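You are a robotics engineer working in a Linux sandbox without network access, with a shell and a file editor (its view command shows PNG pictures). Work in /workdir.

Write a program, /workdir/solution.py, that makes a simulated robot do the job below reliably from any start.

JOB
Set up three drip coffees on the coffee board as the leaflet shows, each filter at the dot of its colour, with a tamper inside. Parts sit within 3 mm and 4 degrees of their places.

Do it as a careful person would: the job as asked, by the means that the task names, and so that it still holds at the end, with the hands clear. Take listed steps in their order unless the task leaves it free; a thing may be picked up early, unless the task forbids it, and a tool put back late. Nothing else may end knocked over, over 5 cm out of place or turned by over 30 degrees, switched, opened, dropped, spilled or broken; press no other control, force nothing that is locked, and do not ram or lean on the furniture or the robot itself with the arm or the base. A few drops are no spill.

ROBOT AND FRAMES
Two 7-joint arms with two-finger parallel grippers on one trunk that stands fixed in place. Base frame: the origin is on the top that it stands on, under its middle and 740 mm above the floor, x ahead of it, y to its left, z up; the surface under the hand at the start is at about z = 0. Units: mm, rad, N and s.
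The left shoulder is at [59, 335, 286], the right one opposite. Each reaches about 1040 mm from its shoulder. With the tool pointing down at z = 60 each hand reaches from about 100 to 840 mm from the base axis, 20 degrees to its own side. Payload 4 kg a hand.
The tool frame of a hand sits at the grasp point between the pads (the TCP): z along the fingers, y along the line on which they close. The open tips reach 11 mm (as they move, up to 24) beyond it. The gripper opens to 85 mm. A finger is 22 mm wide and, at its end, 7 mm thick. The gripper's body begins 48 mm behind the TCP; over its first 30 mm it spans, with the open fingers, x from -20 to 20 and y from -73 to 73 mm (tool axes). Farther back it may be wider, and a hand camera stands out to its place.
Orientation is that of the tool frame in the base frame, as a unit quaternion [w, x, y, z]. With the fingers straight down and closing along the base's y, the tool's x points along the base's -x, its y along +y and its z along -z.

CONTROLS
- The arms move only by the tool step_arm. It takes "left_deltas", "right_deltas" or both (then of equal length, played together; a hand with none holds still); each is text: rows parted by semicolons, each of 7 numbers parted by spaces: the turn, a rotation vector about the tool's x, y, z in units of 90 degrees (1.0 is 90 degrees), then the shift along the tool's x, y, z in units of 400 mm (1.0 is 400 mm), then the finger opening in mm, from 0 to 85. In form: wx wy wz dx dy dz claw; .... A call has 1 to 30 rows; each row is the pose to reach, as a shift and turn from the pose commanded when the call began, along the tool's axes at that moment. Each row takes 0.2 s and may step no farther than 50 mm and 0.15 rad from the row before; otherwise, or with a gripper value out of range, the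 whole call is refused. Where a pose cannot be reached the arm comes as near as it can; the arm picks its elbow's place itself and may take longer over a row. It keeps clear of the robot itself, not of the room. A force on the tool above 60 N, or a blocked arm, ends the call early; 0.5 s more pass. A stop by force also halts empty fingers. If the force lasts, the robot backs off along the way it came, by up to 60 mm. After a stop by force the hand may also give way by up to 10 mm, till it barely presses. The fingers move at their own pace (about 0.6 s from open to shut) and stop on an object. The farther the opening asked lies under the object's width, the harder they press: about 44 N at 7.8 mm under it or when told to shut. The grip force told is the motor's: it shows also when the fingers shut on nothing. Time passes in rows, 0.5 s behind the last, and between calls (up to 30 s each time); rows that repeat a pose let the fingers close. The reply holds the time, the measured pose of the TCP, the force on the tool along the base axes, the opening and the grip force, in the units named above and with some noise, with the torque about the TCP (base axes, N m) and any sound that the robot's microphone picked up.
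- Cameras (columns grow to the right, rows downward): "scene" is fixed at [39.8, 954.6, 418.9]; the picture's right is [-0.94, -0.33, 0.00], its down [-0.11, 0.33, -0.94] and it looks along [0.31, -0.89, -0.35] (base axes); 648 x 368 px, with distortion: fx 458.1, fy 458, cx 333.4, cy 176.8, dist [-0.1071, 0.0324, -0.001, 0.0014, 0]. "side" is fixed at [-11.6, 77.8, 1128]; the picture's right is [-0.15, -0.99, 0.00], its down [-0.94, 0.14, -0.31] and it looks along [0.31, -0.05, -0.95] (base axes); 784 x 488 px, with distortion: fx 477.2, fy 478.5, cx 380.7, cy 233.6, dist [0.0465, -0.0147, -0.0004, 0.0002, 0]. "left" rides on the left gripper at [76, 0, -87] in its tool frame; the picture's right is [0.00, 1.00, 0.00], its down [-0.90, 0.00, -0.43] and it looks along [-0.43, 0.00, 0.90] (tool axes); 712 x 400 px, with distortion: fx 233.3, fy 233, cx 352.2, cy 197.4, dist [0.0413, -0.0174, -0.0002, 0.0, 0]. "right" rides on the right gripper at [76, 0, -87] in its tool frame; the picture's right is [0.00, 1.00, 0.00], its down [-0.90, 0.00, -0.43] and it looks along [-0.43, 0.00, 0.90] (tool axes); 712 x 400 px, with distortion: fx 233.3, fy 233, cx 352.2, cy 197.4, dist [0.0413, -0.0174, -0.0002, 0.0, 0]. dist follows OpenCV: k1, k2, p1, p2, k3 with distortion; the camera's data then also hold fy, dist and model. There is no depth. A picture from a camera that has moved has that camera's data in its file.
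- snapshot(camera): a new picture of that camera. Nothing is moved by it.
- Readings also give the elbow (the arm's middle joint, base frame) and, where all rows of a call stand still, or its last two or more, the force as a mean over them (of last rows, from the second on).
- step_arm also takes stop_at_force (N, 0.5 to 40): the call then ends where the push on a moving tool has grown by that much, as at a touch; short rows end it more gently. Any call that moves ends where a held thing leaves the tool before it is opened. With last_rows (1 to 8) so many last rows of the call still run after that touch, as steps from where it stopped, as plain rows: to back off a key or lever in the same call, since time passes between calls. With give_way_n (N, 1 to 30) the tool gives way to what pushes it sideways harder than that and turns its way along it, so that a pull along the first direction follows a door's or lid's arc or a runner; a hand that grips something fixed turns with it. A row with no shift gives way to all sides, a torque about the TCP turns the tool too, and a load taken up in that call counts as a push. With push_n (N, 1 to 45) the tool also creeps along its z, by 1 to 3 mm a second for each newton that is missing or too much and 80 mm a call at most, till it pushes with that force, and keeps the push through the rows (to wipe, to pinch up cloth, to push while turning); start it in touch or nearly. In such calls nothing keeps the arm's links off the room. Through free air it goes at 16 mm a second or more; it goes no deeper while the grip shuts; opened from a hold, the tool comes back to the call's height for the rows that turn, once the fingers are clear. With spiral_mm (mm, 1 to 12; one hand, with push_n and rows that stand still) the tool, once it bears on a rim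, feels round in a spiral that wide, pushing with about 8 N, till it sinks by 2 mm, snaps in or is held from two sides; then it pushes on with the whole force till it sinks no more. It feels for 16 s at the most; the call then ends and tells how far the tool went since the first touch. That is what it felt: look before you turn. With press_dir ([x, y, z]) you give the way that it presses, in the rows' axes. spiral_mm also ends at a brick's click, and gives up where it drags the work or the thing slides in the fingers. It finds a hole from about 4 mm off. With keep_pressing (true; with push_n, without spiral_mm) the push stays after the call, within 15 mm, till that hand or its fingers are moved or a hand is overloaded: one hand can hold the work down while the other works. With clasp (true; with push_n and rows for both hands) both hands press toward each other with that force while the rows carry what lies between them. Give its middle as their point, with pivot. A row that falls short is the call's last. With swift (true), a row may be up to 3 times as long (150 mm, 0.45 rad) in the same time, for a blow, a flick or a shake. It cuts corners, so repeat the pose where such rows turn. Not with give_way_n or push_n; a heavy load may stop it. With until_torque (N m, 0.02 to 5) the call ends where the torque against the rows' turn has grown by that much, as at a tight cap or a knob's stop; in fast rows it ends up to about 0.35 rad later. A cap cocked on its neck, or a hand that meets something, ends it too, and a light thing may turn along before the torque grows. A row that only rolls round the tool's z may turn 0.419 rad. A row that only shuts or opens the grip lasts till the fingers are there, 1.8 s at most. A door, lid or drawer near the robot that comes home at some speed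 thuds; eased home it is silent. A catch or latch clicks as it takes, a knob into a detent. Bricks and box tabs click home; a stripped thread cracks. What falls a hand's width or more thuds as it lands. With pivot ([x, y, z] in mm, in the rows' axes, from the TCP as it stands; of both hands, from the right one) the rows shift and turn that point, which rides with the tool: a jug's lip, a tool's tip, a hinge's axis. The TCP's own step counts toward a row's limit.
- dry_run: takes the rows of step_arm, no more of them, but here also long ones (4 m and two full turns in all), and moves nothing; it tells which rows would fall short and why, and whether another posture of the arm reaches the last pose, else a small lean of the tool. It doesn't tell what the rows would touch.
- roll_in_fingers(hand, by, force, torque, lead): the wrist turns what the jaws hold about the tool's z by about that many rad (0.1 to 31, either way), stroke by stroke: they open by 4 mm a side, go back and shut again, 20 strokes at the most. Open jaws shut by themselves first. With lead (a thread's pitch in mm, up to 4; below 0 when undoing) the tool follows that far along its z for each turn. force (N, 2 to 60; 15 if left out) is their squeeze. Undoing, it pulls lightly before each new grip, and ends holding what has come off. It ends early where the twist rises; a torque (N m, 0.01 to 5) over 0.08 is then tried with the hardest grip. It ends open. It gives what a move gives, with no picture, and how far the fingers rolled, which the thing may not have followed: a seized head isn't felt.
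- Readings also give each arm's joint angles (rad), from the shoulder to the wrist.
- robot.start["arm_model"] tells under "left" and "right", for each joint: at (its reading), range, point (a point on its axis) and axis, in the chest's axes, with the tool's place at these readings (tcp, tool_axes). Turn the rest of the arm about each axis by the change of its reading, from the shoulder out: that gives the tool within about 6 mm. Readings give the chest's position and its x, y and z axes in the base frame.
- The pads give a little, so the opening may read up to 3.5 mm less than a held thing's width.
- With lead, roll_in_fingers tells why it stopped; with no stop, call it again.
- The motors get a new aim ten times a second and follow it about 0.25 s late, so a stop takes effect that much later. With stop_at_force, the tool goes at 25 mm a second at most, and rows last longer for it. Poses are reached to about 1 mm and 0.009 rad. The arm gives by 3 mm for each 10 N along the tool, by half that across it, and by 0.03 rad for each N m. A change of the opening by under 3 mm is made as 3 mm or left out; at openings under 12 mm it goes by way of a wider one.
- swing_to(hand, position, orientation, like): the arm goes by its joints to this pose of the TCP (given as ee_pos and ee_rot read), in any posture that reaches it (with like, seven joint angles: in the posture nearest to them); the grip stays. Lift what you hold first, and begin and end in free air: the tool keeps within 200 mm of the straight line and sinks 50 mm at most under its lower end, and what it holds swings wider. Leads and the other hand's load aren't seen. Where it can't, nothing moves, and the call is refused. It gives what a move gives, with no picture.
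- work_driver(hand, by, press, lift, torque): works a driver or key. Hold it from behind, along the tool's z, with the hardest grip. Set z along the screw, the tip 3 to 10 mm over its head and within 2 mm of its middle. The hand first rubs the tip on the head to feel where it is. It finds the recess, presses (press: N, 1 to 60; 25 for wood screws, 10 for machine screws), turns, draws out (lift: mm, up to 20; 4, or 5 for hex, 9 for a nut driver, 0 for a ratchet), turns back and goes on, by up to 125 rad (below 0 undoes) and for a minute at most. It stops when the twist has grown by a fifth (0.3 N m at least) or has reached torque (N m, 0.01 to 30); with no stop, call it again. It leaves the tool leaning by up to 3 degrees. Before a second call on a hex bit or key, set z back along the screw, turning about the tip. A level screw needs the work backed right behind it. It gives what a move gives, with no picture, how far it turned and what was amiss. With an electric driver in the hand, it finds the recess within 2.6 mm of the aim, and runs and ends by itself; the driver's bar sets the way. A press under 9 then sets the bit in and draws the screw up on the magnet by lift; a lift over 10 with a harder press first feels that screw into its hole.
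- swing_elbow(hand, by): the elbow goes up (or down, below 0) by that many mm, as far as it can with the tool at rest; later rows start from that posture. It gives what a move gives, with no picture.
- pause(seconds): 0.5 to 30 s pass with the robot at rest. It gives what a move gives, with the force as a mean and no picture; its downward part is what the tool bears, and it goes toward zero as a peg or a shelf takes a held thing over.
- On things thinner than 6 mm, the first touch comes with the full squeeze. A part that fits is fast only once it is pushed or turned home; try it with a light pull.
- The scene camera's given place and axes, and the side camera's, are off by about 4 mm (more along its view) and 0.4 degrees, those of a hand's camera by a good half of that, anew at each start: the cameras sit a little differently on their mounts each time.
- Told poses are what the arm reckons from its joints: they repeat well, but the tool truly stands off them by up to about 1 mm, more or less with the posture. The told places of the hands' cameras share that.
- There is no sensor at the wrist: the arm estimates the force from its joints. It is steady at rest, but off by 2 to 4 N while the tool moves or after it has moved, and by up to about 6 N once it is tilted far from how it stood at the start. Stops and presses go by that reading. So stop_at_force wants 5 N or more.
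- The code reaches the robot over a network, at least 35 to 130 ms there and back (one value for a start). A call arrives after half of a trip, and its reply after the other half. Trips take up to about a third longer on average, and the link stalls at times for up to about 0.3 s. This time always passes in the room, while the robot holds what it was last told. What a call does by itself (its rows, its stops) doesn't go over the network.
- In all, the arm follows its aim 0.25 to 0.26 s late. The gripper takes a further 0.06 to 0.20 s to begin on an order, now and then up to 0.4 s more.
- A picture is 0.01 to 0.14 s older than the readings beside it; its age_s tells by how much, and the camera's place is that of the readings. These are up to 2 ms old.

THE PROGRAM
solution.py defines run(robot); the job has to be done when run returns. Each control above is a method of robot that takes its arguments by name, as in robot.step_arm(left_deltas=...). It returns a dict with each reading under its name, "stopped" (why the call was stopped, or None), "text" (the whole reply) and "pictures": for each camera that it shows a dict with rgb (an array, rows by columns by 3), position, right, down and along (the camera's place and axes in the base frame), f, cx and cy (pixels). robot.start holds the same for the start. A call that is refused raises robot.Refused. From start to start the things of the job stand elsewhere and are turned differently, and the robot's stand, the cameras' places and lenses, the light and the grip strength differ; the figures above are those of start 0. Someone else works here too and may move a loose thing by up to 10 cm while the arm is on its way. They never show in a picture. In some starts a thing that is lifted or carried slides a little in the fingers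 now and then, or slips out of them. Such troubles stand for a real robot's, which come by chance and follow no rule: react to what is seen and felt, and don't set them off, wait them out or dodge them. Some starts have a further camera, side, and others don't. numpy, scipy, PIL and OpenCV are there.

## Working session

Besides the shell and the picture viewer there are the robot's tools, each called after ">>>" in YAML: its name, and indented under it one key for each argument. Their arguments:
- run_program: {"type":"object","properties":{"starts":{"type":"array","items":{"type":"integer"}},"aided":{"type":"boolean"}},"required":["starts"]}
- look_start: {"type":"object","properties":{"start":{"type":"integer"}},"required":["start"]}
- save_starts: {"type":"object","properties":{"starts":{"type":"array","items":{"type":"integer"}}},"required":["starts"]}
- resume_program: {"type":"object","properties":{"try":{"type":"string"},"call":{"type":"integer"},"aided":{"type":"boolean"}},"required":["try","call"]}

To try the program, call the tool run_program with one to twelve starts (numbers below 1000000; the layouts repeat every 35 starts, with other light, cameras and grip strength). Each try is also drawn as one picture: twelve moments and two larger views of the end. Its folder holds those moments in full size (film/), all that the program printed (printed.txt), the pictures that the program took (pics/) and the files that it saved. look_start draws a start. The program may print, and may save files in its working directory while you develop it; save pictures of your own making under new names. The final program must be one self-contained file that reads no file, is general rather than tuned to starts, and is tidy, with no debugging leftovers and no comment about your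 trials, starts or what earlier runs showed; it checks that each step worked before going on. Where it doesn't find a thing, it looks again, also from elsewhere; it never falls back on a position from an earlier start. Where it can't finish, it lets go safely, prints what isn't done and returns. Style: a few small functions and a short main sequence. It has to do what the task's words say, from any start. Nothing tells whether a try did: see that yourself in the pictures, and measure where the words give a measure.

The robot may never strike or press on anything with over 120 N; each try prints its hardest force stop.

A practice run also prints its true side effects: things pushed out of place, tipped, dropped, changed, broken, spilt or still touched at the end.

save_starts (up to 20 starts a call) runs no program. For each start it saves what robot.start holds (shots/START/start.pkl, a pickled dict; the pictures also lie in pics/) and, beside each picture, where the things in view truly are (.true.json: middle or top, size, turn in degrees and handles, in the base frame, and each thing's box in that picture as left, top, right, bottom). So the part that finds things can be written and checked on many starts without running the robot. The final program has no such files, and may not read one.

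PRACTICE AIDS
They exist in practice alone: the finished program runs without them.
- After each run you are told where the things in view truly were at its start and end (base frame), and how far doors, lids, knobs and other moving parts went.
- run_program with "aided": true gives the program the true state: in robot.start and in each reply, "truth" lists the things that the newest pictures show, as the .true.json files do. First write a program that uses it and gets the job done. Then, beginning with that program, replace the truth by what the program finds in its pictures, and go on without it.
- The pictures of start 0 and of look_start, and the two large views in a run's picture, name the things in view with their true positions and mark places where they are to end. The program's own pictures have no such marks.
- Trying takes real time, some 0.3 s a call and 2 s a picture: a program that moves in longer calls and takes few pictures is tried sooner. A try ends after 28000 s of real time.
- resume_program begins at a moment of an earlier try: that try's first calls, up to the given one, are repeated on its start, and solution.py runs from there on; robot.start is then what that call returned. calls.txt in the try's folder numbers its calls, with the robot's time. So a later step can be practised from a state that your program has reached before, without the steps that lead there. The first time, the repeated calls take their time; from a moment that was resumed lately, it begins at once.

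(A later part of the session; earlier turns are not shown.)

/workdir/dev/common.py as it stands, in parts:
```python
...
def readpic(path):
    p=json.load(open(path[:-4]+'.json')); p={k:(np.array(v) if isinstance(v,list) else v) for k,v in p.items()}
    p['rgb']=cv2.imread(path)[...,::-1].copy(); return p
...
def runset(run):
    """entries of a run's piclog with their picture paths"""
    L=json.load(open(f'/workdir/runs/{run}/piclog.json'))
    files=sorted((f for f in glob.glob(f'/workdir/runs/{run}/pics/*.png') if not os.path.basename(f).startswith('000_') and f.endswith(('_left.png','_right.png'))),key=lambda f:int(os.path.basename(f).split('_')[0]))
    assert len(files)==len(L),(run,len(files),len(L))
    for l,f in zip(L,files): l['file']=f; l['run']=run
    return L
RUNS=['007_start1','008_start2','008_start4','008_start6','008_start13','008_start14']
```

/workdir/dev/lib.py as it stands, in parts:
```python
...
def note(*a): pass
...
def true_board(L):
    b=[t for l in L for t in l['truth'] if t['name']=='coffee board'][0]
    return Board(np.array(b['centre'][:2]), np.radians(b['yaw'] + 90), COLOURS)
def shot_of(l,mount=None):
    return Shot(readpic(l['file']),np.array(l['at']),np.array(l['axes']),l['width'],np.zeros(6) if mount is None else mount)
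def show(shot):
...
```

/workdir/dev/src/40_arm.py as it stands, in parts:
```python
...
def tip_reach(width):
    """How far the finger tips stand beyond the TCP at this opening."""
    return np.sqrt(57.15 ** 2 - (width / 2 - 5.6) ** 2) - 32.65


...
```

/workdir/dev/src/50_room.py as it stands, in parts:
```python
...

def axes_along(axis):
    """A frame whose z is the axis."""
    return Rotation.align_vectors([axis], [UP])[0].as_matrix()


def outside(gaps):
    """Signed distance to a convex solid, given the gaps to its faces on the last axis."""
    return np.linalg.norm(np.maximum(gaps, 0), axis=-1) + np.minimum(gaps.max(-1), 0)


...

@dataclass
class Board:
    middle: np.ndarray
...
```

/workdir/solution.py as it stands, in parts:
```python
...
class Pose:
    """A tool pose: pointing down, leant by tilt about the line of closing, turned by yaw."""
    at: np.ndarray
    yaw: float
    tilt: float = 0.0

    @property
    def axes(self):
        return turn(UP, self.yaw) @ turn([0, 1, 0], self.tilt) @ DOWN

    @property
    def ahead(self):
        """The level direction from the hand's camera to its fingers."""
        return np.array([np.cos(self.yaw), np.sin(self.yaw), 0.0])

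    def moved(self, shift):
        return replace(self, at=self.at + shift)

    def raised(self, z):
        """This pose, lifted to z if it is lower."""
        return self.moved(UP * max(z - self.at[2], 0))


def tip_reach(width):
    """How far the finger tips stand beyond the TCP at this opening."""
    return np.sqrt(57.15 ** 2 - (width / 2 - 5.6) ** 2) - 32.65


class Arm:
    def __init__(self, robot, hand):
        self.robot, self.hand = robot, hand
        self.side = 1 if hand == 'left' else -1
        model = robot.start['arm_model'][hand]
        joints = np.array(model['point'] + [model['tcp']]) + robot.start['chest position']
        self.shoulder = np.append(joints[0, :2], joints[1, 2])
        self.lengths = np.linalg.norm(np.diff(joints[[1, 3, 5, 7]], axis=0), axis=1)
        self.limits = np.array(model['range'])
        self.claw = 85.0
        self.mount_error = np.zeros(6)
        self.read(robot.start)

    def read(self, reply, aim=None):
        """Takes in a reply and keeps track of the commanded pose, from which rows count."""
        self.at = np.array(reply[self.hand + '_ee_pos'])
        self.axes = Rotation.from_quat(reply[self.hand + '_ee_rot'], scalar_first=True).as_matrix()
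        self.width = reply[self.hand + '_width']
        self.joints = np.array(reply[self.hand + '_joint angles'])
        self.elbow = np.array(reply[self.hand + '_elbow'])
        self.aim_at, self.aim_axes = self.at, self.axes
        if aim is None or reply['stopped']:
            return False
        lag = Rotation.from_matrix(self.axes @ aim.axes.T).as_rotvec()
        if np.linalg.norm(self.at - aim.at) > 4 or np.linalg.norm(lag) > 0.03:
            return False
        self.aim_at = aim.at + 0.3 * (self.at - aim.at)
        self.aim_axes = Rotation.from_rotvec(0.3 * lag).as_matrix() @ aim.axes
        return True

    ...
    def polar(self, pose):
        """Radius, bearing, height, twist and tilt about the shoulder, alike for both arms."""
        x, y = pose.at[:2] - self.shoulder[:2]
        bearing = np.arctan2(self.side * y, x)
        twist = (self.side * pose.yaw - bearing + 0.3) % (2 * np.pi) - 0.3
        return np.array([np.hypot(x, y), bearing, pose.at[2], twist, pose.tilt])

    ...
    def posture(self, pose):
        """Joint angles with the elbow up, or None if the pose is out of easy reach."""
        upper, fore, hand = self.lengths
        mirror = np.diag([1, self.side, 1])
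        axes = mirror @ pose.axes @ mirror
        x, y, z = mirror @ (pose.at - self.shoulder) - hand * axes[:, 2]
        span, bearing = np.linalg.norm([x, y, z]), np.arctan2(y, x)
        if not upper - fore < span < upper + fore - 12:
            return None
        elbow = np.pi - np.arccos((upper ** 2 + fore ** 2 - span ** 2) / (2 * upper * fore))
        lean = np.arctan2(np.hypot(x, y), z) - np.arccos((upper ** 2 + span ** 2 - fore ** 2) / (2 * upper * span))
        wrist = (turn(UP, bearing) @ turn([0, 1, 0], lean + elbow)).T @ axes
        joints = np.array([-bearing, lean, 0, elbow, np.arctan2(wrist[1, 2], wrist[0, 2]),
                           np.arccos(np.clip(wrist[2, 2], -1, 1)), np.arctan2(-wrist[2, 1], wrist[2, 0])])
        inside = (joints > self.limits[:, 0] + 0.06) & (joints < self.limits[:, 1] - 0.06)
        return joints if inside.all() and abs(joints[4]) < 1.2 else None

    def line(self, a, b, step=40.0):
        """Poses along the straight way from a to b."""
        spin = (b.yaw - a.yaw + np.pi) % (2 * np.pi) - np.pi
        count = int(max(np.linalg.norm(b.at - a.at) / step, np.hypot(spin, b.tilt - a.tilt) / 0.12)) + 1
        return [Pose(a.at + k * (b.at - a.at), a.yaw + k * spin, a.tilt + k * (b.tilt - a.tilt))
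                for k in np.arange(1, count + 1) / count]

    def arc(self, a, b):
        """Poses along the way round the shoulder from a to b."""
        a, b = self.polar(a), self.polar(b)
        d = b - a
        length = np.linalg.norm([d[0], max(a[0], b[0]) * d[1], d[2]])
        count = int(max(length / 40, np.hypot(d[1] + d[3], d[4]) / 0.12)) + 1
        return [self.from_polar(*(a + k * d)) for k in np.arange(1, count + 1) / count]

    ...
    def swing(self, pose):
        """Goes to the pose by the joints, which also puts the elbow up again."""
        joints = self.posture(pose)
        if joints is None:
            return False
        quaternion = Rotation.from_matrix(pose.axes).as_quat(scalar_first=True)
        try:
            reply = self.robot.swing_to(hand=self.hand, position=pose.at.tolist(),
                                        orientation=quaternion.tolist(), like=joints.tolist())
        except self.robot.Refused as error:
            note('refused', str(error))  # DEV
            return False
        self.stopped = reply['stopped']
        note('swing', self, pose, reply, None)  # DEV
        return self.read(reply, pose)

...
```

View /workdir/view/a.png

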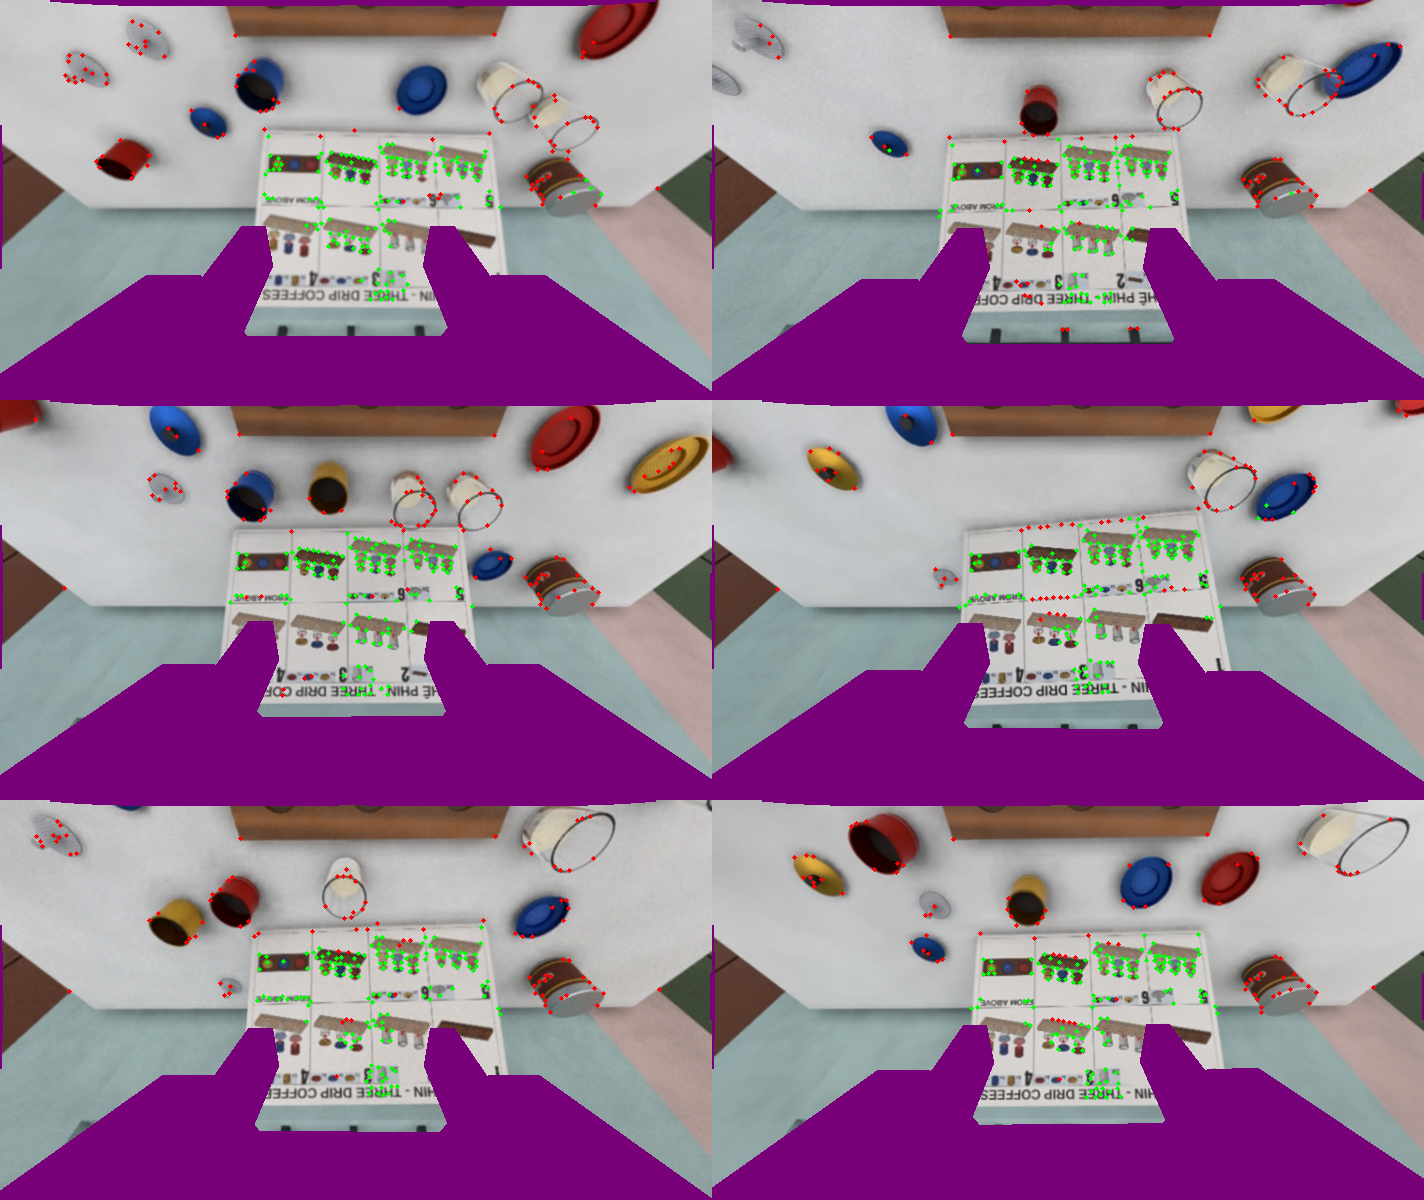

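```bash
cd /workdir/dev; mkdir -p old; cp -r src old/src_v1; rm src/60_aided.py
cat > src/10_head.py <<'EOF'
"""Sets up three drip coffees on the coffee board, in the order of the leaflet.

Lengths are in mm and angles in rad, in the base frame unless said otherwise.
A part's place is its foot: the middle of its underside.
"""
from dataclasses import dataclass, field, replace
from itertools import product

import cv2
import numpy as np
from scipy.optimize import least_squares
from scipy.spatial.distance import cdist
from scipy.spatial.transform import Rotation


@dataclass(frozen=True)
class Kind:
    radius: float
    height: float
    seat: float = 0      # height of its foot in the finished stack
    width: float = 0     # its width where it is gripped
    grip: float = 0      # height of that spot over its foot
    tips: float = 0      # how far down the finger tips may go
    opening: float = 0   # finger opening on the way to it
    plunge: float = 0    # how deep it goes into the part below
    max_tilt: float = 0  # greatest lean of the hand when it is set in


KINDS = {
    'glass': Kind(29, 82, 16, 57, 76, 56, 80, 8, 0.65),
    'plate': Kind(39, 16, 92, 77.5, 13, 3, 85, 6, 0.65),
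    'cup': Kind(28, 60, 96, 56, 50, 36, 78, 12, 0.65),
    'tamper': Kind(24.5, 35, 118, 13, 30, 23, 36, 38, 0.3),
    'lid': Kind(30, 28, 150, 15, 23, 15, 38, 6, 0.65),
    'tin': Kind(43, 100),
}
STEPS = ('glass', 'plate', 'cup', 'tamper', 'lid')
GOES_INTO = {'plate': 'glass', 'cup': 'plate', 'tamper': 'cup', 'lid': 'cup'}
COLOURS = ('red', 'blue', 'gold')
COLOURED = ('plate', 'cup', 'lid')

BOARD_SIZE = np.array([120.0, 336.0, 24.0])
RECESS_PITCH, RECESS_X, DOT_X, DOT_RADIUS = 108.0, 6.0, -43.0, 9.0
LEAFLET_SIZE, LEAFLET_LEAN = np.array([193.0, 430.0, 305.0]), np.radians(30)

UP = np.array([0.0, 0.0, 1.0])
LEVEL = np.array([1.0, 1.0, 0.0])
DOWN = np.diag([-1.0, 1.0, -1.0])


class Trouble(Exception):
    """A step did not work; the message says why."""


@dataclass(eq=False)
class Part:
    kind: str
    colour: str | None
    foot: np.ndarray
    axis: np.ndarray = field(default_factory=UP.copy)
    score: float = 0.0

    def __str__(self):
        return f'{self.colour or ""} {self.kind}'.strip()

    @property
    def top(self):
        return self.foot + KINDS[self.kind].height * self.axis

    def hull(self):
        rim = circle(KINDS[self.kind].radius + 3)
        return np.vstack([self.foot + rim, self.top + rim])


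def turn(axis, angle):
    return Rotation.from_rotvec(np.multiply.outer(angle, axis)).as_matrix()


def axes_along(axis):
    """A frame whose z is the axis."""
    return Rotation.align_vectors([axis], [UP])[0].as_matrix()


def apart(a, b):
    return float(np.hypot(a[0] - b[0], a[1] - b[1]))


def circle(radius, z=0.0, count=48):
    a = np.linspace(0, 2 * np.pi, count, endpoint=False)
    return np.stack([radius * np.cos(a), radius * np.sin(a), np.full(count, float(z))], 1)


def ramp(value, low, high):
    return np.clip((value - low) / (high - low), 0, 1)


@dataclass
class Board:
    middle: np.ndarray
    yaw: float
    order: tuple

    def point(self, colour, x, z):
        y = (1 - self.order.index(colour)) * RECESS_PITCH
        return self.middle + turn(UP, self.yaw) @ [x, y, z]

    def dot(self, colour):
        return self.point(colour, DOT_X, BOARD_SIZE[2])

    def seat(self, kind, colour):
        """The part as it is to sit at the dot of this colour."""
        return Part(kind, colour if kind in COLOURED else None, self.point(colour, RECESS_X, KINDS[kind].seat))

    def box(self):
        return self.middle + UP * BOARD_SIZE / 2, turn(UP, self.yaw), BOARD_SIZE / 2

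    def covers(self, spots):
        return (abs((spots - self.middle) @ turn(UP, self.yaw))[:, :2] < BOARD_SIZE[:2] / 2).all(1)


@dataclass
class Leaflet:
    front: np.ndarray  # the middle of its lower edge
    yaw: float

    @property
    def axes(self):
        return turn(UP, self.yaw) @ turn([0, 1, 0], LEAFLET_LEAN)

    def face(self):
        y, z = np.mgrid[-0.5:0.5:15j, 0:1:15j].reshape(2, -1)
        return self.front + np.c_[0 * y, y, z] * LEAFLET_SIZE @ self.axes.T

    def boxes(self):
        """The leaflet, and the wall that it may stand against."""
        wall = np.array([self.front[0] + LEAFLET_SIZE[0] + 110, 0, 0])
        return [(self.front + self.axes @ (LEAFLET_SIZE * [0.5, 0, 0.5]), self.axes, LEAFLET_SIZE / 2),
                (wall, np.eye(3), np.array([100, 2000, 2000]))]


EOF
cat > src/20_shot.py <<'EOF'
# ---------------------------------------------------------------- pictures

HUES = {'red': (356, 15), 'blue': (220, 28), 'gold': (47, 14), 'wood': (24, 12)}
MARKS = ('dark', 'line', 'milk', 'edge')
BLANK = (np.nan,) * 4


def tints(rgb):
    """How red, blue, gold and wooden each pixel is, from 0 to 1."""
    hue, saturation, value = cv2.split(cv2.cvtColor(np.nan_to_num(rgb), cv2.COLOR_RGB2HSV))
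    vivid = ramp(saturation, 0.2, 0.4) * ramp(saturation * value, 0.03, 0.08) + 0 * rgb[..., 0]
    return np.dstack([vivid * ramp(abs((hue - middle + 180) % 360 - 180), span + 2, span - 4)
                      for middle, span in HUES.values()])


def marks(rgb):
    """How far each pixel is dark, on a dark line, milky and on an edge, from 0 to 1."""
    grey = np.nan_to_num(rgb.mean(2), nan=1)
    line = 1 - grey / cv2.morphologyEx(grey + 0.02, cv2.MORPH_CLOSE, np.ones((9, 9)))
    milk = ramp(rgb[..., :2].mean(2) - rgb[..., 2], 0.02, 0.07) * ramp(rgb[..., 2], 0.45, 0.6)
    edge = cv2.blur(np.hypot(*np.gradient(cv2.GaussianBlur(grey, (0, 0), 0.8))), (3, 3))
    layers = ramp(rgb.max(2), 0.65, 0.45), ramp(line, 0.05, 0.15), milk, ramp(edge, 0.005, 0.012)
    return np.dstack(layers) + 0 * rgb[..., :1]


def gripper_solids(width):
    """The corners of the gripper's pads, links and palm, in the tool frame."""
    tip, pad = tip_reach(width), width / 2
    pads = list(product((-12, 12), (pad - 1, pad + 10), (tip + 1, tip - 42)))
    links = [*product((-20, 20), (pad + 5, pad + 22), [tip - 40]), *product((-20, 20), (5, 76), [-66])]
    palm = [*product((-21, 21), (-30, 30), [-50]), (30, -40, -80), (30, 40, -80)]
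    return [np.multiply(solid, [1, side, 1]) for solid in (pads, links) for side in (1, -1)] + [np.array(palm)]


def table_grid(step):
    x, y = np.mgrid[0:760:step, -760:760:step].reshape(2, -1)
    return np.c_[x, y, np.zeros(len(x))]


def sample(image, pixels):
    return cv2.remap(image, np.float32(pixels), None, cv2.INTER_LINEAR, borderValue=BLANK)


class Shot:
    """A hand camera's picture: undistorted, with the table as white and the gripper blanked out."""

    def __init__(self, picture, arm):
        self.told = np.array(picture['position']), np.array([picture[k] for k in ('right', 'down', 'along')]).T
        self.lens = np.array([[picture['f'], 0, picture['cx']], [0, picture['fy'], picture['cy']], [0, 0, 1]])
        self.remount(arm.mount)
        size = picture['rgb'].shape[1::-1]
        pixels, _ = cv2.initUndistortRectifyMap(self.lens, np.array(picture['dist']), None, self.lens, size, cv2.CV_32FC2)
        rgb = sample(np.float32(picture['rgb']), pixels)
        for solid in gripper_solids(arm.width):
            self.blank(rgb, arm.at + solid @ arm.axes.T)
        table = self.pick(rgb, table_grid(12))
        table = table[np.isfinite(table[:, 0])]
        white = np.median(table[table.min(1) >= np.percentile(table.min(1), 60)], 0)
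        self.rgb = cv2.GaussianBlur(rgb / white, (3, 3), 0.6)
        self.tints, self.marks = tints(self.rgb), marks(self.rgb)

    def remount(self, mount):
        """Corrects the told place of the camera by a shift and a turn along its own axes."""
        at, axes = self.told
        self.at = at + axes @ mount[:3]
        self.matrix = self.lens @ (axes @ Rotation.from_rotvec(mount[3:]).as_matrix()).T

    def project(self, points):
        rays = (points - self.at) @ self.matrix.T
        return rays[..., :2] / np.maximum(rays[..., 2:], 1)

    def on_plane(self, pixels, z):
        rays = np.c_[pixels, np.ones(len(pixels))] @ np.linalg.inv(self.matrix).T
        return self.at + rays * (z - self.at[2]) / np.minimum(rays[:, 2:], -0.1)

    def pick(self, image, points):
        return sample(image, self.project(points)[None])[0]

    def blank(self, image, corners):
        """Blanks out what a convex solid hides."""
        corners = corners[(corners - self.at) @ self.matrix[2] > 10]
        if len(corners):
            cv2.fillConvexPoly(image, cv2.convexHull(np.int32(self.project(corners))), BLANK)


EOF
cat > src/30_see.py <<'EOF'
# ---------------------------------------------------------------- finding things

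STEP, LINE, NEAR, FAR = 'step', 'dark line', 'step on the near side', 'step on the far side'
EDGES = {  # radius, height and form of the edges that a part shows, its rim first
    'glass': [(27.75, 81, LINE), (23.25, 25, STEP), (24.2, 2, NEAR)],
    'plate': [(38.6, 16, STEP), (22.25, 8, FAR), (37, 6, NEAR)],
    'cup': [(26.2, 59.7, STEP), (28.1, 59.7, STEP), (27.7, 4.5, NEAR)],
    'tamper': [(24.4, 2.5, STEP), (5.75, 35, STEP)],
    'lid': [(29.9, 7.3, STEP), (7.5, 26, STEP)],
    'tin': [(42.5, 100, STEP)],
}
RIM_CONTRAST = {'glass': 0.15, 'plate': 0.12, 'cup': 0.08, 'tamper': 0.025, 'lid': 0.12, 'tin': 0.03}
MOUNT_PLAY = np.array([2, 2, 3, 0.005, 0.005, 0.005])


class Rings:
    """Reads a picture along circles round the axes of many trial parts at once."""

    def __init__(self, shot, feet, frames=np.eye(3), count=48):
        self.shot, self.out = shot, np.float32(circle(1, 0, count))
        self.along = np.float32(np.cross(UP, self.out))
        self.eye = np.float32((shot.at - feet)[:, None] @ frames)
        self.matrix = np.float32(np.swapaxes(shot.matrix @ frames, -1, -2))
        self.pixel = np.linalg.norm(self.eye, axis=2, keepdims=True) / np.float32(shot.lens[0, 0])

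    def read(self, image, radius, z, along=0):
        rays = (self.out * radius + self.along * along + np.float32(UP * z) - self.eye) @ self.matrix
        return sample(image, rays[..., :2] / np.maximum(rays[..., 2:], 1))

    def mean(self, image, radius, z):
        """The mean over the part of the circle that is in view, if that is most of it."""
        values = self.read(image, radius, z)
        seen = np.isfinite(values[..., 0]).sum(1, keepdims=True)
        return np.nansum(values, 1) / np.where(seen > 0.55 * len(self.out), seen, np.nan)

    def edge(self, radius, z, form=STEP):
        """How clearly the circle runs along an edge, point by point."""
        def change(out, along):
            step = self.read(rgb, radius + out, z, along) - self.read(rgb, radius - out, z, -along)
            return np.sqrt(np.einsum('...i,...i', step, step))
        rgb = self.shot.rgb
        if form == LINE:
            inner, middle, outer = (self.read(rgb, radius + k * (0.8 + 1.5 * self.pixel), z).sum(2) for k in (-1, 0, 1))
            return np.maximum(np.minimum(inner, outer) - middle, 0)
        return np.maximum(change(self.pixel, 0) - change(0, self.pixel), 0)

    def outline(self, kind):
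        """How well the trial parts' edges lie on those of the picture."""
        total = 0
        for radius, z, form in EDGES[kind]:
            facing = (self.eye @ self.out.T)[:, 0] > radius
            strength = np.sqrt(self.edge(radius, z, form) + 0.01) - 0.15
            total += np.nansum(strength * {NEAR: facing, FAR: ~facing}.get(form, 1), 1)
        return total / len(self.out)

    def roundness(self, kind):
        """The share of the trial parts' rims, as far as they are in view, that lies on an edge."""
        radius, z, form = EDGES[kind][0]
        strength = np.fmax.reduce([self.edge(radius + k * self.pixel, z, form) for k in (-1, 0, 1)])
        seen = np.maximum(np.isfinite(strength).sum(1), len(self.out) / 3)
        return np.nansum(ramp(strength / RIM_CONTRAST[kind], 0.3, 1), 1) / seen

    def likeness(self, kind):
        """How much the trial parts look like this kind, from 0 to 1, for each of its colours."""
        def tint(radius, z):
            return self.mean(self.shot.tints, radius, z)[:, :3]

        def plain(radius, z):
            return 1 - self.mean(self.shot.tints, radius, z).sum(1, keepdims=True).clip(0, 1)

        def mark(name, radius, z):
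            return self.mean(self.shot.marks, radius, z)[:, [MARKS.index(name)]]
        cues = {
            'glass': lambda: (mark('line', 27.75, 81), 1 - mark('line', 20, 81), 1 - mark('dark', 18, 81) / 2,
                              ramp(mark('milk', 15, 25), 0, 0.6)),
            'plate': lambda: (tint(35, 15), tint(24, 9), 1 - tint(45, 15), ramp(mark('edge', 39, 16), 0.3, 0.9)),
            'cup': lambda: (mark('dark', 21, 60), mark('dark', 10, 60), ramp(tint(26.5, 60), 0, 0.5),
                            plain(35, 60) ** 0.5, 1 - mark('dark', 33, 60) / 2, ramp(mark('edge', 28, 60), 0.3, 0.9)),
            'tamper': lambda: (mark('edge', 24, 3), ramp(mark('edge', 12, 3), 0, 0.5), ramp(mark('edge', 39, 0), 1, 0.4),
                               plain(18, 3), 1 - mark('milk', 15, 3), 1 - mark('dark', 18, 3), 1 - mark('dark', 36, 0)),
            'lid': lambda: (ramp(tint(25, 8), 0.3, 0.8), ramp(tint(16, 10), 0.2, 0.6), 1 - tint(36, 7), plain(3, 27),
                            ramp(mark('edge', 30, 7), 0.3, 0.9)),
            'tin': lambda: (mark('edge', 42, 100), plain(34, 100), 1 - mark('edge', 30, 100), 1 - mark('edge', 15, 100),
                            ramp(1 - plain(42, 50), 0, 0.2)),
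        }[kind]()
        return np.nan_to_num(np.prod(np.broadcast_arrays(*cues), 0))


def best_fit(score, spread):
    """The offset that scores best, found by ever narrower random trials."""
    random = np.random.default_rng(0)
    trials = random.uniform(-1, 1, (600 * np.count_nonzero(spread), len(spread)))
    trials = trials * abs(trials) * spread
    for _ in range(7):
        best = trials[np.argsort(score(trials))[-20:]]
        trials = np.vstack([best, best.mean(0) + random.normal(size=(250, 20)) @ (best - best.mean(0)) / 3])
    return best.mean(0)


def measure(shot, part, spread, yaw=0.0, stiffness=0.0):
    """The part with its edges fitted to the picture, and with its roundness as the score.

    spread bounds the shifts ahead, sideways and up, and the lean ahead; stiffness holds each back."""
    def poses(offsets):
        lean = turn(level[:, 1], offsets[:, 3])
        return part.foot + grip - lean @ grip + offsets[:, :3] @ level.T, lean @ axes_along(part.axis)

    def score(offsets):
        return Rings(shot, *poses(offsets)).outline(part.kind) - 0.03 * np.log1p((offsets * stiffness) ** 2).sum(1)
    level, grip = turn(UP, yaw), part.axis * KINDS[part.kind].grip
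    feet, frames = poses(best_fit(score, spread)[None])
    return replace(part, foot=feet[0], axis=frames[0, :, 2], score=Rings(shot, feet, frames).roundness(part.kind)[0])


def detect(shot, kind, spots):
    """The upright parts of this kind that the picture shows at any of the spots."""
    scores = Rings(shot, spots, count=16).likeness(kind)
    for _ in range(6):
        index, colour = np.unravel_index(scores.argmax(), scores.shape)
        if scores[index, colour] < 0.25:
            return
        scores[np.linalg.norm(spots - spots[index], axis=1) < 45] = 0
        part = measure(shot, Part(kind, COLOURS[colour] if kind in COLOURED else None, spots[index]), [10, 10, 0, 0])
        part.score = part.score ** 2 * Rings(shot, part.foot[None]).likeness(kind)[0, colour]
        note('cand', part, shot)  # DEV
        if part.score > (0.3 if kind == 'tin' else 0.55):
            yield part


def find_parts(shot, kinds, spots, solids):
    """The upright parts in the picture, leaving out what lies behind the solids."""
    spots = spots[np.linalg.norm((spots - shot.at) * LEVEL, axis=1) < 380]
    free, found = shot.rgb[..., 0].copy(), []
    for solid in solids:
        shot.blank(free, solid)
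    for kind in sorted(kinds, key=lambda kind: kind != 'cup'):  # a cup's wall can pass for a lid
        in_view = spots[np.isfinite(shot.pick(free, spots + UP * EDGES[kind][0][1]))]
        for part in detect(shot, kind, in_view) if len(in_view) else ():
            found.append(part)
            if kind == 'cup':
                shot.blank(free, part.hull())
    return found


def find_dots(shot):
    """The coloured dots on wood that the picture shows whole, as (colour, place)."""
    for index, colour in enumerate(COLOURS):
        _, _, stats, middles = cv2.connectedComponentsWithStats(np.uint8(shot.tints[..., index] > 0.5))
        spots = shot.on_plane(middles[stats[:, cv2.CC_STAT_AREA] > 12], BOARD_SIZE[2])
        rings = Rings(shot, spots)
        inside, around = (rings.read(shot.tints, DOT_RADIUS + k, 0).mean(1) for k in (-3, 4))
        for spot in spots[inside[:, index] * around[:, 3] > 0.8]:
            yield colour, spot + best_fit(
                lambda shifts: np.nansum(np.sqrt(Rings(shot, spot + shifts).edge(DOT_RADIUS, 0)), 1), [2, 2, 0])


def find_board(shots):
    """The board, from three dots in a row with wood on one side of them; None if it is not seen."""
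    dots = [dot for shot in shots for dot in find_dots(shot)]
    for trio in product(*([dot for dot in dots if dot[0] == colour] for colour in COLOURS)):
        for first, middle, last in permutations(trio):
            yaw = np.arctan2(*(first[1] - last[1])[1::-1]) - np.pi / 2
            board = Board(middle[1] * LEVEL - turn(UP, yaw)[:, 0] * DOT_X, yaw, (first[0], middle[0], last[0]))
            if all(apart(board.dot(colour), dot) < 8 for colour, dot in trio):
                far_side = np.array([board.point(colour, 40, BOARD_SIZE[2]) for colour in COLOURS])
                wood = np.concatenate([shot.pick(shot.tints, far_side)[:, 3] for shot in shots])
                if (wood > 0.5).sum() >= 2:
                    return board
    return None


def fit_board(board, shots, mount, calibrate=False):
    """The board and, if asked, the camera's mount, fitted to the dots; and how many of them were seen."""
    seen = [(shot, colour, shot.project(dot)) for shot in shots for colour, dot in find_dots(shot)
            if apart(dot, board.dot(colour)) < 12]

    def misses(x):
        trial = replace(board, middle=board.middle + [*x[:2], 0], yaw=board.yaw + x[2])
        for shot in shots:
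            shot.remount(mount + x[3:])
        return np.concatenate([shot.project(trial.dot(colour)) - pixel for shot, colour, pixel in seen] + [0.2 * x / play])
    play = np.r_[10, 10, 0.03, MOUNT_PLAY] if calibrate else np.r_[5, 5, 0.002, MOUNT_PLAY / 1000]
    x = least_squares(misses, np.zeros(9), x_scale=play, loss='soft_l1', f_scale=0.4).x
    note('dots', len(seen), misses(x), x, calibrate)  # DEV
    return replace(board, middle=board.middle + [*x[:2], 0], yaw=board.yaw + x[2]), mount + x[3:], len(seen)


def tracked_points(a, b):
    """Corners that two nearby pictures both show, as points in the room."""
    grey = [np.uint8(np.nan_to_num(shot.rgb.mean(2) * 200).clip(0, 255)) for shot in (a, b)]
    mask = cv2.erode(np.uint8(np.isfinite(a.rgb[..., 0])), np.ones((21, 21)))
    here = cv2.goodFeaturesToTrack(grey[0], 600, 0.01, 5, mask=mask)[:, 0]
    there = cv2.calcOpticalFlowPyrLK(*grey, here, None, winSize=(15, 15), maxLevel=4)[0]
    back = cv2.calcOpticalFlowPyrLK(*grey[::-1], there, None, winSize=(15, 15), maxLevel=4)[0]
    points = cv2.triangulatePoints(*(shot.matrix @ np.c_[np.eye(3), -shot.at] for shot in (a, b)), here.T, there.T)
    points = (points[:3] / points[3]).T
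    return points[(np.linalg.norm(back - here, axis=1) < 0.5) & (np.linalg.norm(b.project(points) - there, axis=1) < 1.5)]


def find_leaflet(a, b):
    """The leaflet, as the leaning plane with most print on it; None if it is not seen whole."""
    def densest(values, span):
        inside = (values >= values[:, None]) & (values < values[:, None] + span)
        return inside[inside.sum(1).argmax()]

    def plane(yaw):
        ahead, sideways, up = (points @ turn(UP, yaw)).T
        front = ahead - up * np.tan(LEAFLET_LEAN)
        on = densest(front, 8)
        return yaw, front[on], sideways[on]
    points = tracked_points(a, b)
    points = points[(points[:, 2] > 20) & (points[:, 2] < LEAFLET_SIZE[2])]
    if len(points) < 40:
        return None
    yaw, front, sideways = max(map(plane, np.arange(-0.7, 0.7, 0.005)), key=lambda fit: len(fit[1]))
    sideways = sideways[densest(sideways, LEAFLET_SIZE[1] - 15)]
    if len(sideways) < 40 or np.ptp(sideways) < 0.85 * LEAFLET_SIZE[1]:
        return None
    return Leaflet(turn(UP, yaw) @ [front.mean(), (sideways.min() + sideways.max()) / 2, 0], yaw)


EOF
sed -i 's/from itertools import product/from itertools import permutations, product/' src/10_head.py
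python3 - <<'EOF'
s=open('src/50_room.py').read()
s=s[:s.index("@dataclass\nclass Board")]
a=s.index("def axes_along"); b=s.index("def outside")
s=s[:a]+s[b:]
open('src/50_room.py','w').write(s)
s=open('lib.py').read()
s=s.replace("return Board(np.array(b['centre'][:2]),","return Board(np.array(b['centre'])*LEVEL,")
s=s.replace("return Shot(readpic(l['file']),np.array(l['at']),np.array(l['axes']),l['width'],np.zeros(6) if mount is None else mount)","import types; return Shot(readpic(l['file']),types.SimpleNamespace(at=np.array(l['at']),axes=np.array(l['axes']),width=l['width'],mount=np.zeros(6) if mount is None else mount))")
open('lib.py','w').write(s)
EOF
cat > t_b.py <<'EOF'
from lib import *
import time
np.set_printoptions(suppress=True,precision=1,linewidth=200)
for r in RUNS:
    L=runset(r); tb=true_board(L); t0=time.time()
    b=find_board([shot_of(l) for l in L if l['tag']=='survey'])
    lf=find_leaflet(*[shot_of(l) for l in L if l['tag']=='leaflet'])
    t=[t for l in L for t in l['truth'] if t['name']=='leaflet'][0]
    Rz=turn(UP,np.radians(t['yaw']+90)); front=np.array(t['centre'])*[1,1,0]-Rz[:,0]*96
    b2,m,n=fit_board(b,[shot_of(l) for l in L if l['hand']=='left' and l['tag']=='calib'],np.zeros(6),True)
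    print(r,b.order,b.middle-tb.middle,round(np.degrees(b.yaw),1),b2.middle-tb.middle,m[:3],n,'leaf',lf and (lf.front-front,round(np.degrees(lf.yaw)-t['yaw']-90,1)),round(time.time()-t0,1))
EOF
export OMP_NUM_THREADS=1 OPENBLAS_NUM_THREADS=1; python3 t_b.py
```

```text
007_start1 ('red', 'blue', 'gold') [-0.8 -4.1  0. ] -0.6 [-0.1 -0.8  0. ] [ 2.4 -1.1  1.2] 10 leaf (array([ -5.2, -12. ,   0. ]), np.float64(0.6)) 1.8
008_start2 ('red', 'blue', 'gold') [ 2.2 -1.9  0. ] 0.1 [ 0.6 -0.4  0. ] [-0.5 -1.2  3.1] 9 leaf (array([-3.8, -7.4,  0. ]), np.float64(0.0)) 1.6
008_start4 ('red', 'blue', 'gold') [-3.3  1.1  0. ] -0.1 [-0.6 -0.3  0. ] [-0.2  1.3 -3. ] 11 leaf (array([-0.8, -2.5,  0. ]), np.float64(-0.7)) 1.7
008_start6 ('red', 'blue', 'gold') [-0.7  2.2  0. ] 0.2 [0.4 0.7 0. ] [ 0.2 -0.9 -0.5] 8 leaf (array([-2.5, -5.2,  0. ]), np.float64(0.6)) 1.6
008_start13 ('red', 'blue', 'gold') [ 2.3 -0.4  0. ] 0.2 [-0.7  0.2  0. ] [ 1.6 -2.9 -2.7] 10 leaf (array([ 3.6, -7.5,  0. ]), np.float64(0.0)) 1.6
008_start14 ('red', 'blue', 'gold') [ 1.  -0.3  0. ] 0.0 [-0.8 -0.   0. ] [-1.1 -0.9 -3.4] 8 leaf (array([1.7, 9.9, 0. ]), np.float64(0.1)) 1.6
```

```bash
cd /workdir/dev; python3 - <<'EOF'
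s=open('src/30_see.py').read()
a=s.index("    return Leaflet(turn(UP, yaw) @ [front.mean()")
s=s[:a]+'''    leaflet = Leaflet(turn(UP, yaw) @ [front.mean(), (sideways.min() + sideways.max()) / 2, 0], yaw)
    across, sides = leaflet.axes[:, 1], leaflet.face().reshape(15, 15, 3)[[0, -1]].reshape(-1, 3)

    def contrast(shift):
        step = a.pick(a.rgb, sides + (shift + 2) * across) - a.pick(a.rgb, sides + (shift - 2) * across)
        return np.nansum(np.linalg.norm(step, axis=1))
    return replace(leaflet, front=leaflet.front + max(range(-20, 21), key=contrast) * across)


'''
open('src/30_see.py','w').write(s)
s=open('src/10_head.py').read()
s=s.replace("np.array([193.0, 430.0, 305.0])","np.array([193.0, 420.0, 305.0])").replace("self.axes, LEAFLET_SIZE / 2),","self.axes, LEAFLET_SIZE / 2 + 3),")
open('src/10_head.py','w').write(s)
s=open('src/30_see.py').read()
s=s.replace("LEAFLET_SIZE[1] - 15)","LEAFLET_SIZE[1] - 5)")
open('src/30_see.py','w').write(s)
EOF
export OMP_NUM_THREADS=1 OPENBLAS_NUM_THREADS=1; python3 t_b.py | cut -c1-16,100-
cat > src/40_arm.py <<'EOF'
# ---------------------------------------------------------------- arms

CAMERA = np.array([76.0, 0.0, -87.0])  # in the tool frame
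SIGHT = np.array([-0.1, 0.0, 1.0])     # a line of sight from there that passes clear of what the hand holds
HIGH = 320.0                           # at this height the hand passes over everything


@dataclass(frozen=True)
class Pose:
    """A tool pose: pointing down, leant by tilt about the line of closing, turned by yaw."""
    at: np.ndarray
    yaw: float
    tilt: float = 0.0

    @property
    def axes(self):
        return turn(UP, self.yaw) @ turn([0, 1, 0], self.tilt) @ DOWN

    def moved(self, shift):
        return replace(self, at=self.at + shift)

    def raised(self, z):
        """This pose, lifted to z if it is lower."""
        return self.moved(UP * max(z - self.at[2], 0))

    def backed(self, rise):
        """This pose, drawn back along the fingers until it has risen that much."""
        along = self.axes[:, 2]
        return self.moved(along * rise / along[2])

    def watching(self, point):
        """This pose, shifted on the level until its camera has a good view of the point."""
        camera, sight = self.at + self.axes @ CAMERA, self.axes @ SIGHT
        return self.moved(point - camera - sight * (point - camera)[2] / sight[2])


def tip_reach(width):
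    """How far the finger tips stand beyond the TCP at this opening."""
    return np.sqrt(57.15 ** 2 - (width / 2 - 5.6) ** 2) - 32.65


class Arm:
    def __init__(self, robot, hand):
        self.robot, self.hand = robot, hand
        self.side = 1 if hand == 'left' else -1
        model = robot.start['arm_model'][hand]
        joints = np.array(model['point'] + [model['tcp']]) + robot.start['chest position']
        self.shoulder = np.append(joints[0, :2], joints[1, 2])
        self.lengths = np.linalg.norm(np.diff(joints[[1, 3, 5, 7]], axis=0), axis=1)
        self.limits = np.array(model['range'])
        self.claw = 85.0
        self.mount = np.zeros(6)
        self.held = None  # the part between the fingers, in the tool frame
        self.read(robot.start)

    def read(self, reply, aim=None):
        """Takes in a reply and keeps track of the commanded pose; tells whether the aim was reached."""
        self.at = np.array(reply[self.hand + '_ee_pos'])
        self.axes = Rotation.from_quat(reply[self.hand + '_ee_rot'], scalar_first=True).as_matrix()
        self.width = reply[self.hand + '_width']
        self.joints = np.array(reply[self.hand + '_joint angles'])
        self.elbow = np.array(reply[self.hand + '_elbow'])
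        self.aim_at, self.aim_axes = self.at, self.axes
        if aim is None or reply['stopped']:
            return False
        lag = Rotation.from_matrix(self.axes @ aim.axes.T).as_rotvec()
        if np.linalg.norm(self.at - aim.at) > 5 or np.linalg.norm(lag) > 0.04:
            return False
        self.aim_at = aim.at + 0.3 * (self.at - aim.at)
        self.aim_axes = Rotation.from_rotvec(0.3 * lag).as_matrix() @ aim.axes
        return True

    @property
    def pose(self):
        axes = self.aim_axes
        return Pose(self.aim_at, np.arctan2(-axes[0, 1], axes[1, 1]), np.arctan2(axes[2, 0], -axes[2, 2]))

    @property
    def load(self):
        """The held part, in the base frame."""
        return replace(self.held, foot=self.at + self.axes @ self.held.foot, axis=self.axes @ self.held.axis)

    def polar(self, pose):
        """Radius, bearing, height, twist and tilt about the shoulder, alike for both arms."""
        x, y = pose.at[:2] - self.shoulder[:2]
        bearing = np.arctan2(self.side * y, x)
        twist = (self.side * pose.yaw - bearing + 0.3) % (2 * np.pi) - 0.3
        return np.array([np.hypot(x, y), bearing, pose.at[2], twist, pose.tilt])

    def from_polar(self, radius, bearing, z=HIGH, twist=0.35, tilt=0.0):
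        x, y = self.shoulder[:2] + radius * np.array([np.cos(bearing), self.side * np.sin(bearing)])
        return Pose(np.array([x, y, z]), self.side * (bearing + twist), tilt)

    def yaw_at(self, point, twist):
        return self.side * (self.polar(Pose(point, 0))[1] + twist)

    def posture(self, pose):
        """Joint angles with the elbow up, or None if the pose is out of easy reach."""
        upper, fore, hand = self.lengths
        mirror = np.diag([1, self.side, 1])
        axes = mirror @ pose.axes @ mirror
        x, y, z = mirror @ (pose.at - self.shoulder) - hand * axes[:, 2]
        span, bearing = np.linalg.norm([x, y, z]), np.arctan2(y, x)
        if not upper - fore < span < upper + fore - 12:
            return None
        elbow = np.pi - np.arccos((upper ** 2 + fore ** 2 - span ** 2) / (2 * upper * fore))
        lean = np.arctan2(np.hypot(x, y), z) - np.arccos((upper ** 2 + span ** 2 - fore ** 2) / (2 * upper * span))
        wrist = (turn(UP, bearing) @ turn([0, 1, 0], lean + elbow)).T @ axes
        joints = np.array([-bearing, lean, 0, elbow, np.arctan2(wrist[1, 2], wrist[0, 2]),
                           np.arccos(np.clip(wrist[2, 2], -1, 1)), np.arctan2(-wrist[2, 1], wrist[2, 0])])
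        inside = (joints > self.limits[:, 0] + 0.06) & (joints < self.limits[:, 1] - 0.06)
        return joints if inside.all() and abs(joints[4]) < 1.2 else None

    def reaches(self, poses):
        return all(self.posture(pose) is not None for pose in poses)

    def body(self):
        """The arm as balls (x, y, z, radius), from its base outward."""
        wrist = self.at - self.lengths[2] * self.axes[:, 2]
        chain = [self.shoulder * LEVEL, self.shoulder, self.elbow, wrist, self.at - 60 * self.axes[:, 2]]
        return np.vstack([np.c_[np.linspace(a, b, 14), np.full(14, radius)]
                          for a, b, radius in zip(chain, chain[1:], (52, 62, 55, 80))])

    @staticmethod
    def line(a, b):
        """Poses along the straight way from a to b."""
        spin = (b.yaw - a.yaw + np.pi) % (2 * np.pi) - np.pi
        count = int(max(np.linalg.norm(b.at - a.at) / 40, np.hypot(spin, b.tilt - a.tilt) / 0.12)) + 1
        return [Pose(a.at + k * (b.at - a.at), a.yaw + k * spin, a.tilt + k * (b.tilt - a.tilt))
                for k in np.arange(1, count + 1) / count]

    def arc(self, a, b):
        """Poses along the way round the shoulder from a to b."""
        a, b = self.polar(a), self.polar(b)
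        d = b - a
        length = np.linalg.norm([d[0], max(a[0], b[0]) * d[1], d[2]])
        count = int(max(length / 40, np.hypot(d[1] + d[3], d[4]) / 0.12)) + 1
        return [self.from_polar(*(a + k * d)) for k in np.arange(1, count + 1) / count]

    def play(self, poses, **options):
        """Sends the poses as rows of one call; tells whether the last one was reached."""
        rows = []
        for pose in poses:
            spin = Rotation.from_matrix(self.aim_axes.T @ pose.axes).as_rotvec() / (np.pi / 2)
            shift = self.aim_axes.T @ (pose.at - self.aim_at) / 400
            rows.append(' '.join(f'{v:.6f}' for v in (*spin, *shift, self.claw)))
        reply = self.robot.step_arm(**{self.hand + '_deltas': ';'.join(rows)}, **options)
        reached = self.read(reply, poses[-1])
        note('move', self, poses[-1], reply, reached)  # DEV
        if self.held and ('left the tool' in (reply['stopped'] or '') or self.width < KINDS[self.held.kind].width - 6):
            part, self.held = self.load, None
            raise Dropped(part)
        return reached

    def follow(self, poses):
        poses = poses + poses[-1:]
        for first in range(0, len(poses), 30):
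            if not self.play(poses[first:first + 30]):
                raise Trouble(f'the {self.hand} arm did not get where it was sent')

    def go(self, *poses):
        """Moves in straight lines through the poses."""
        self.follow([step for a, b in zip((self.pose, *poses), poses) for step in self.line(a, b)])

    def feel(self, pose):
        """Moves gently toward the pose and stops at a touch; tells whether it got there."""
        return self.play(self.line(self.pose, pose), stop_at_force=7)

    def fingers(self, opening):
        self.claw = float(np.clip(opening, 0, 85))
        self.play([self.pose])

    def swing(self, pose):
        """Goes to the pose by the joints, which also puts the elbow up again."""
        reply = self.robot.swing_to(hand=self.hand, position=pose.at.tolist(), like=self.posture(pose).tolist(),
                                    orientation=Rotation.from_matrix(pose.axes).as_quat(scalar_first=True).tolist())
        reached = self.read(reply, pose)
        note('swing', self, pose, reply, reached)  # DEV
        if not reached:
            raise Trouble(f'the {self.hand} arm did not swing to where it was sent')

    def look(self):
        reply = self.robot.snapshot(camera=self.hand)
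        note('pic', self, reply)  # DEV
        return Shot(reply['pictures'][self.hand], self)


EOF
python3 - <<'EOF'
s=open('src/10_head.py').read()
s=s.replace('''@dataclass(eq=False)
class Part:''','''class Dropped(Trouble):
    """A part slipped out of the fingers."""

    def __init__(self, part):
        super().__init__(f'the {part} slipped out of the fingers')
        self.part = part


@dataclass(eq=False)
class Part:''')
open('src/10_head.py','w').write(s)
EOF
cat src/50_room.py | head -5
```

```text
007_start1 ('red(array([-5., -4.,  0.]), np.float64(0.6)) 1.8
008_start2 ('redrray([-4.1,  0.6,  0. ]), np.float64(0.0)) 1.6
008_start4 ('red(array([-0.8, -0.5,  0. ]), np.float64(-0.7)) 1.8
008_start6 ('redy([-3. , -0.2,  0. ]), np.float64(0.6)) 1.6
008_start13 ('re(array([3.3, 0.5, 0. ]), np.float64(0.0)) 1.6
008_start14 ('rearray([1.9, 0.9, 0. ]), np.float64(0.1)) 1.6
# ---------------------------------------------------------------- keeping clear

MAST_BALLS = np.c_[np.linspace([0, 0, 100], [-150, 0, 800], 30), np.full(30, 26)]
MAST_BOXES = [(np.array([0, 0, 92]), np.eye(3), np.array([77, 29, 17])),
              (np.array([0, 0, 40]), np.eye(3), np.array([44, 44, 40]))]
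```

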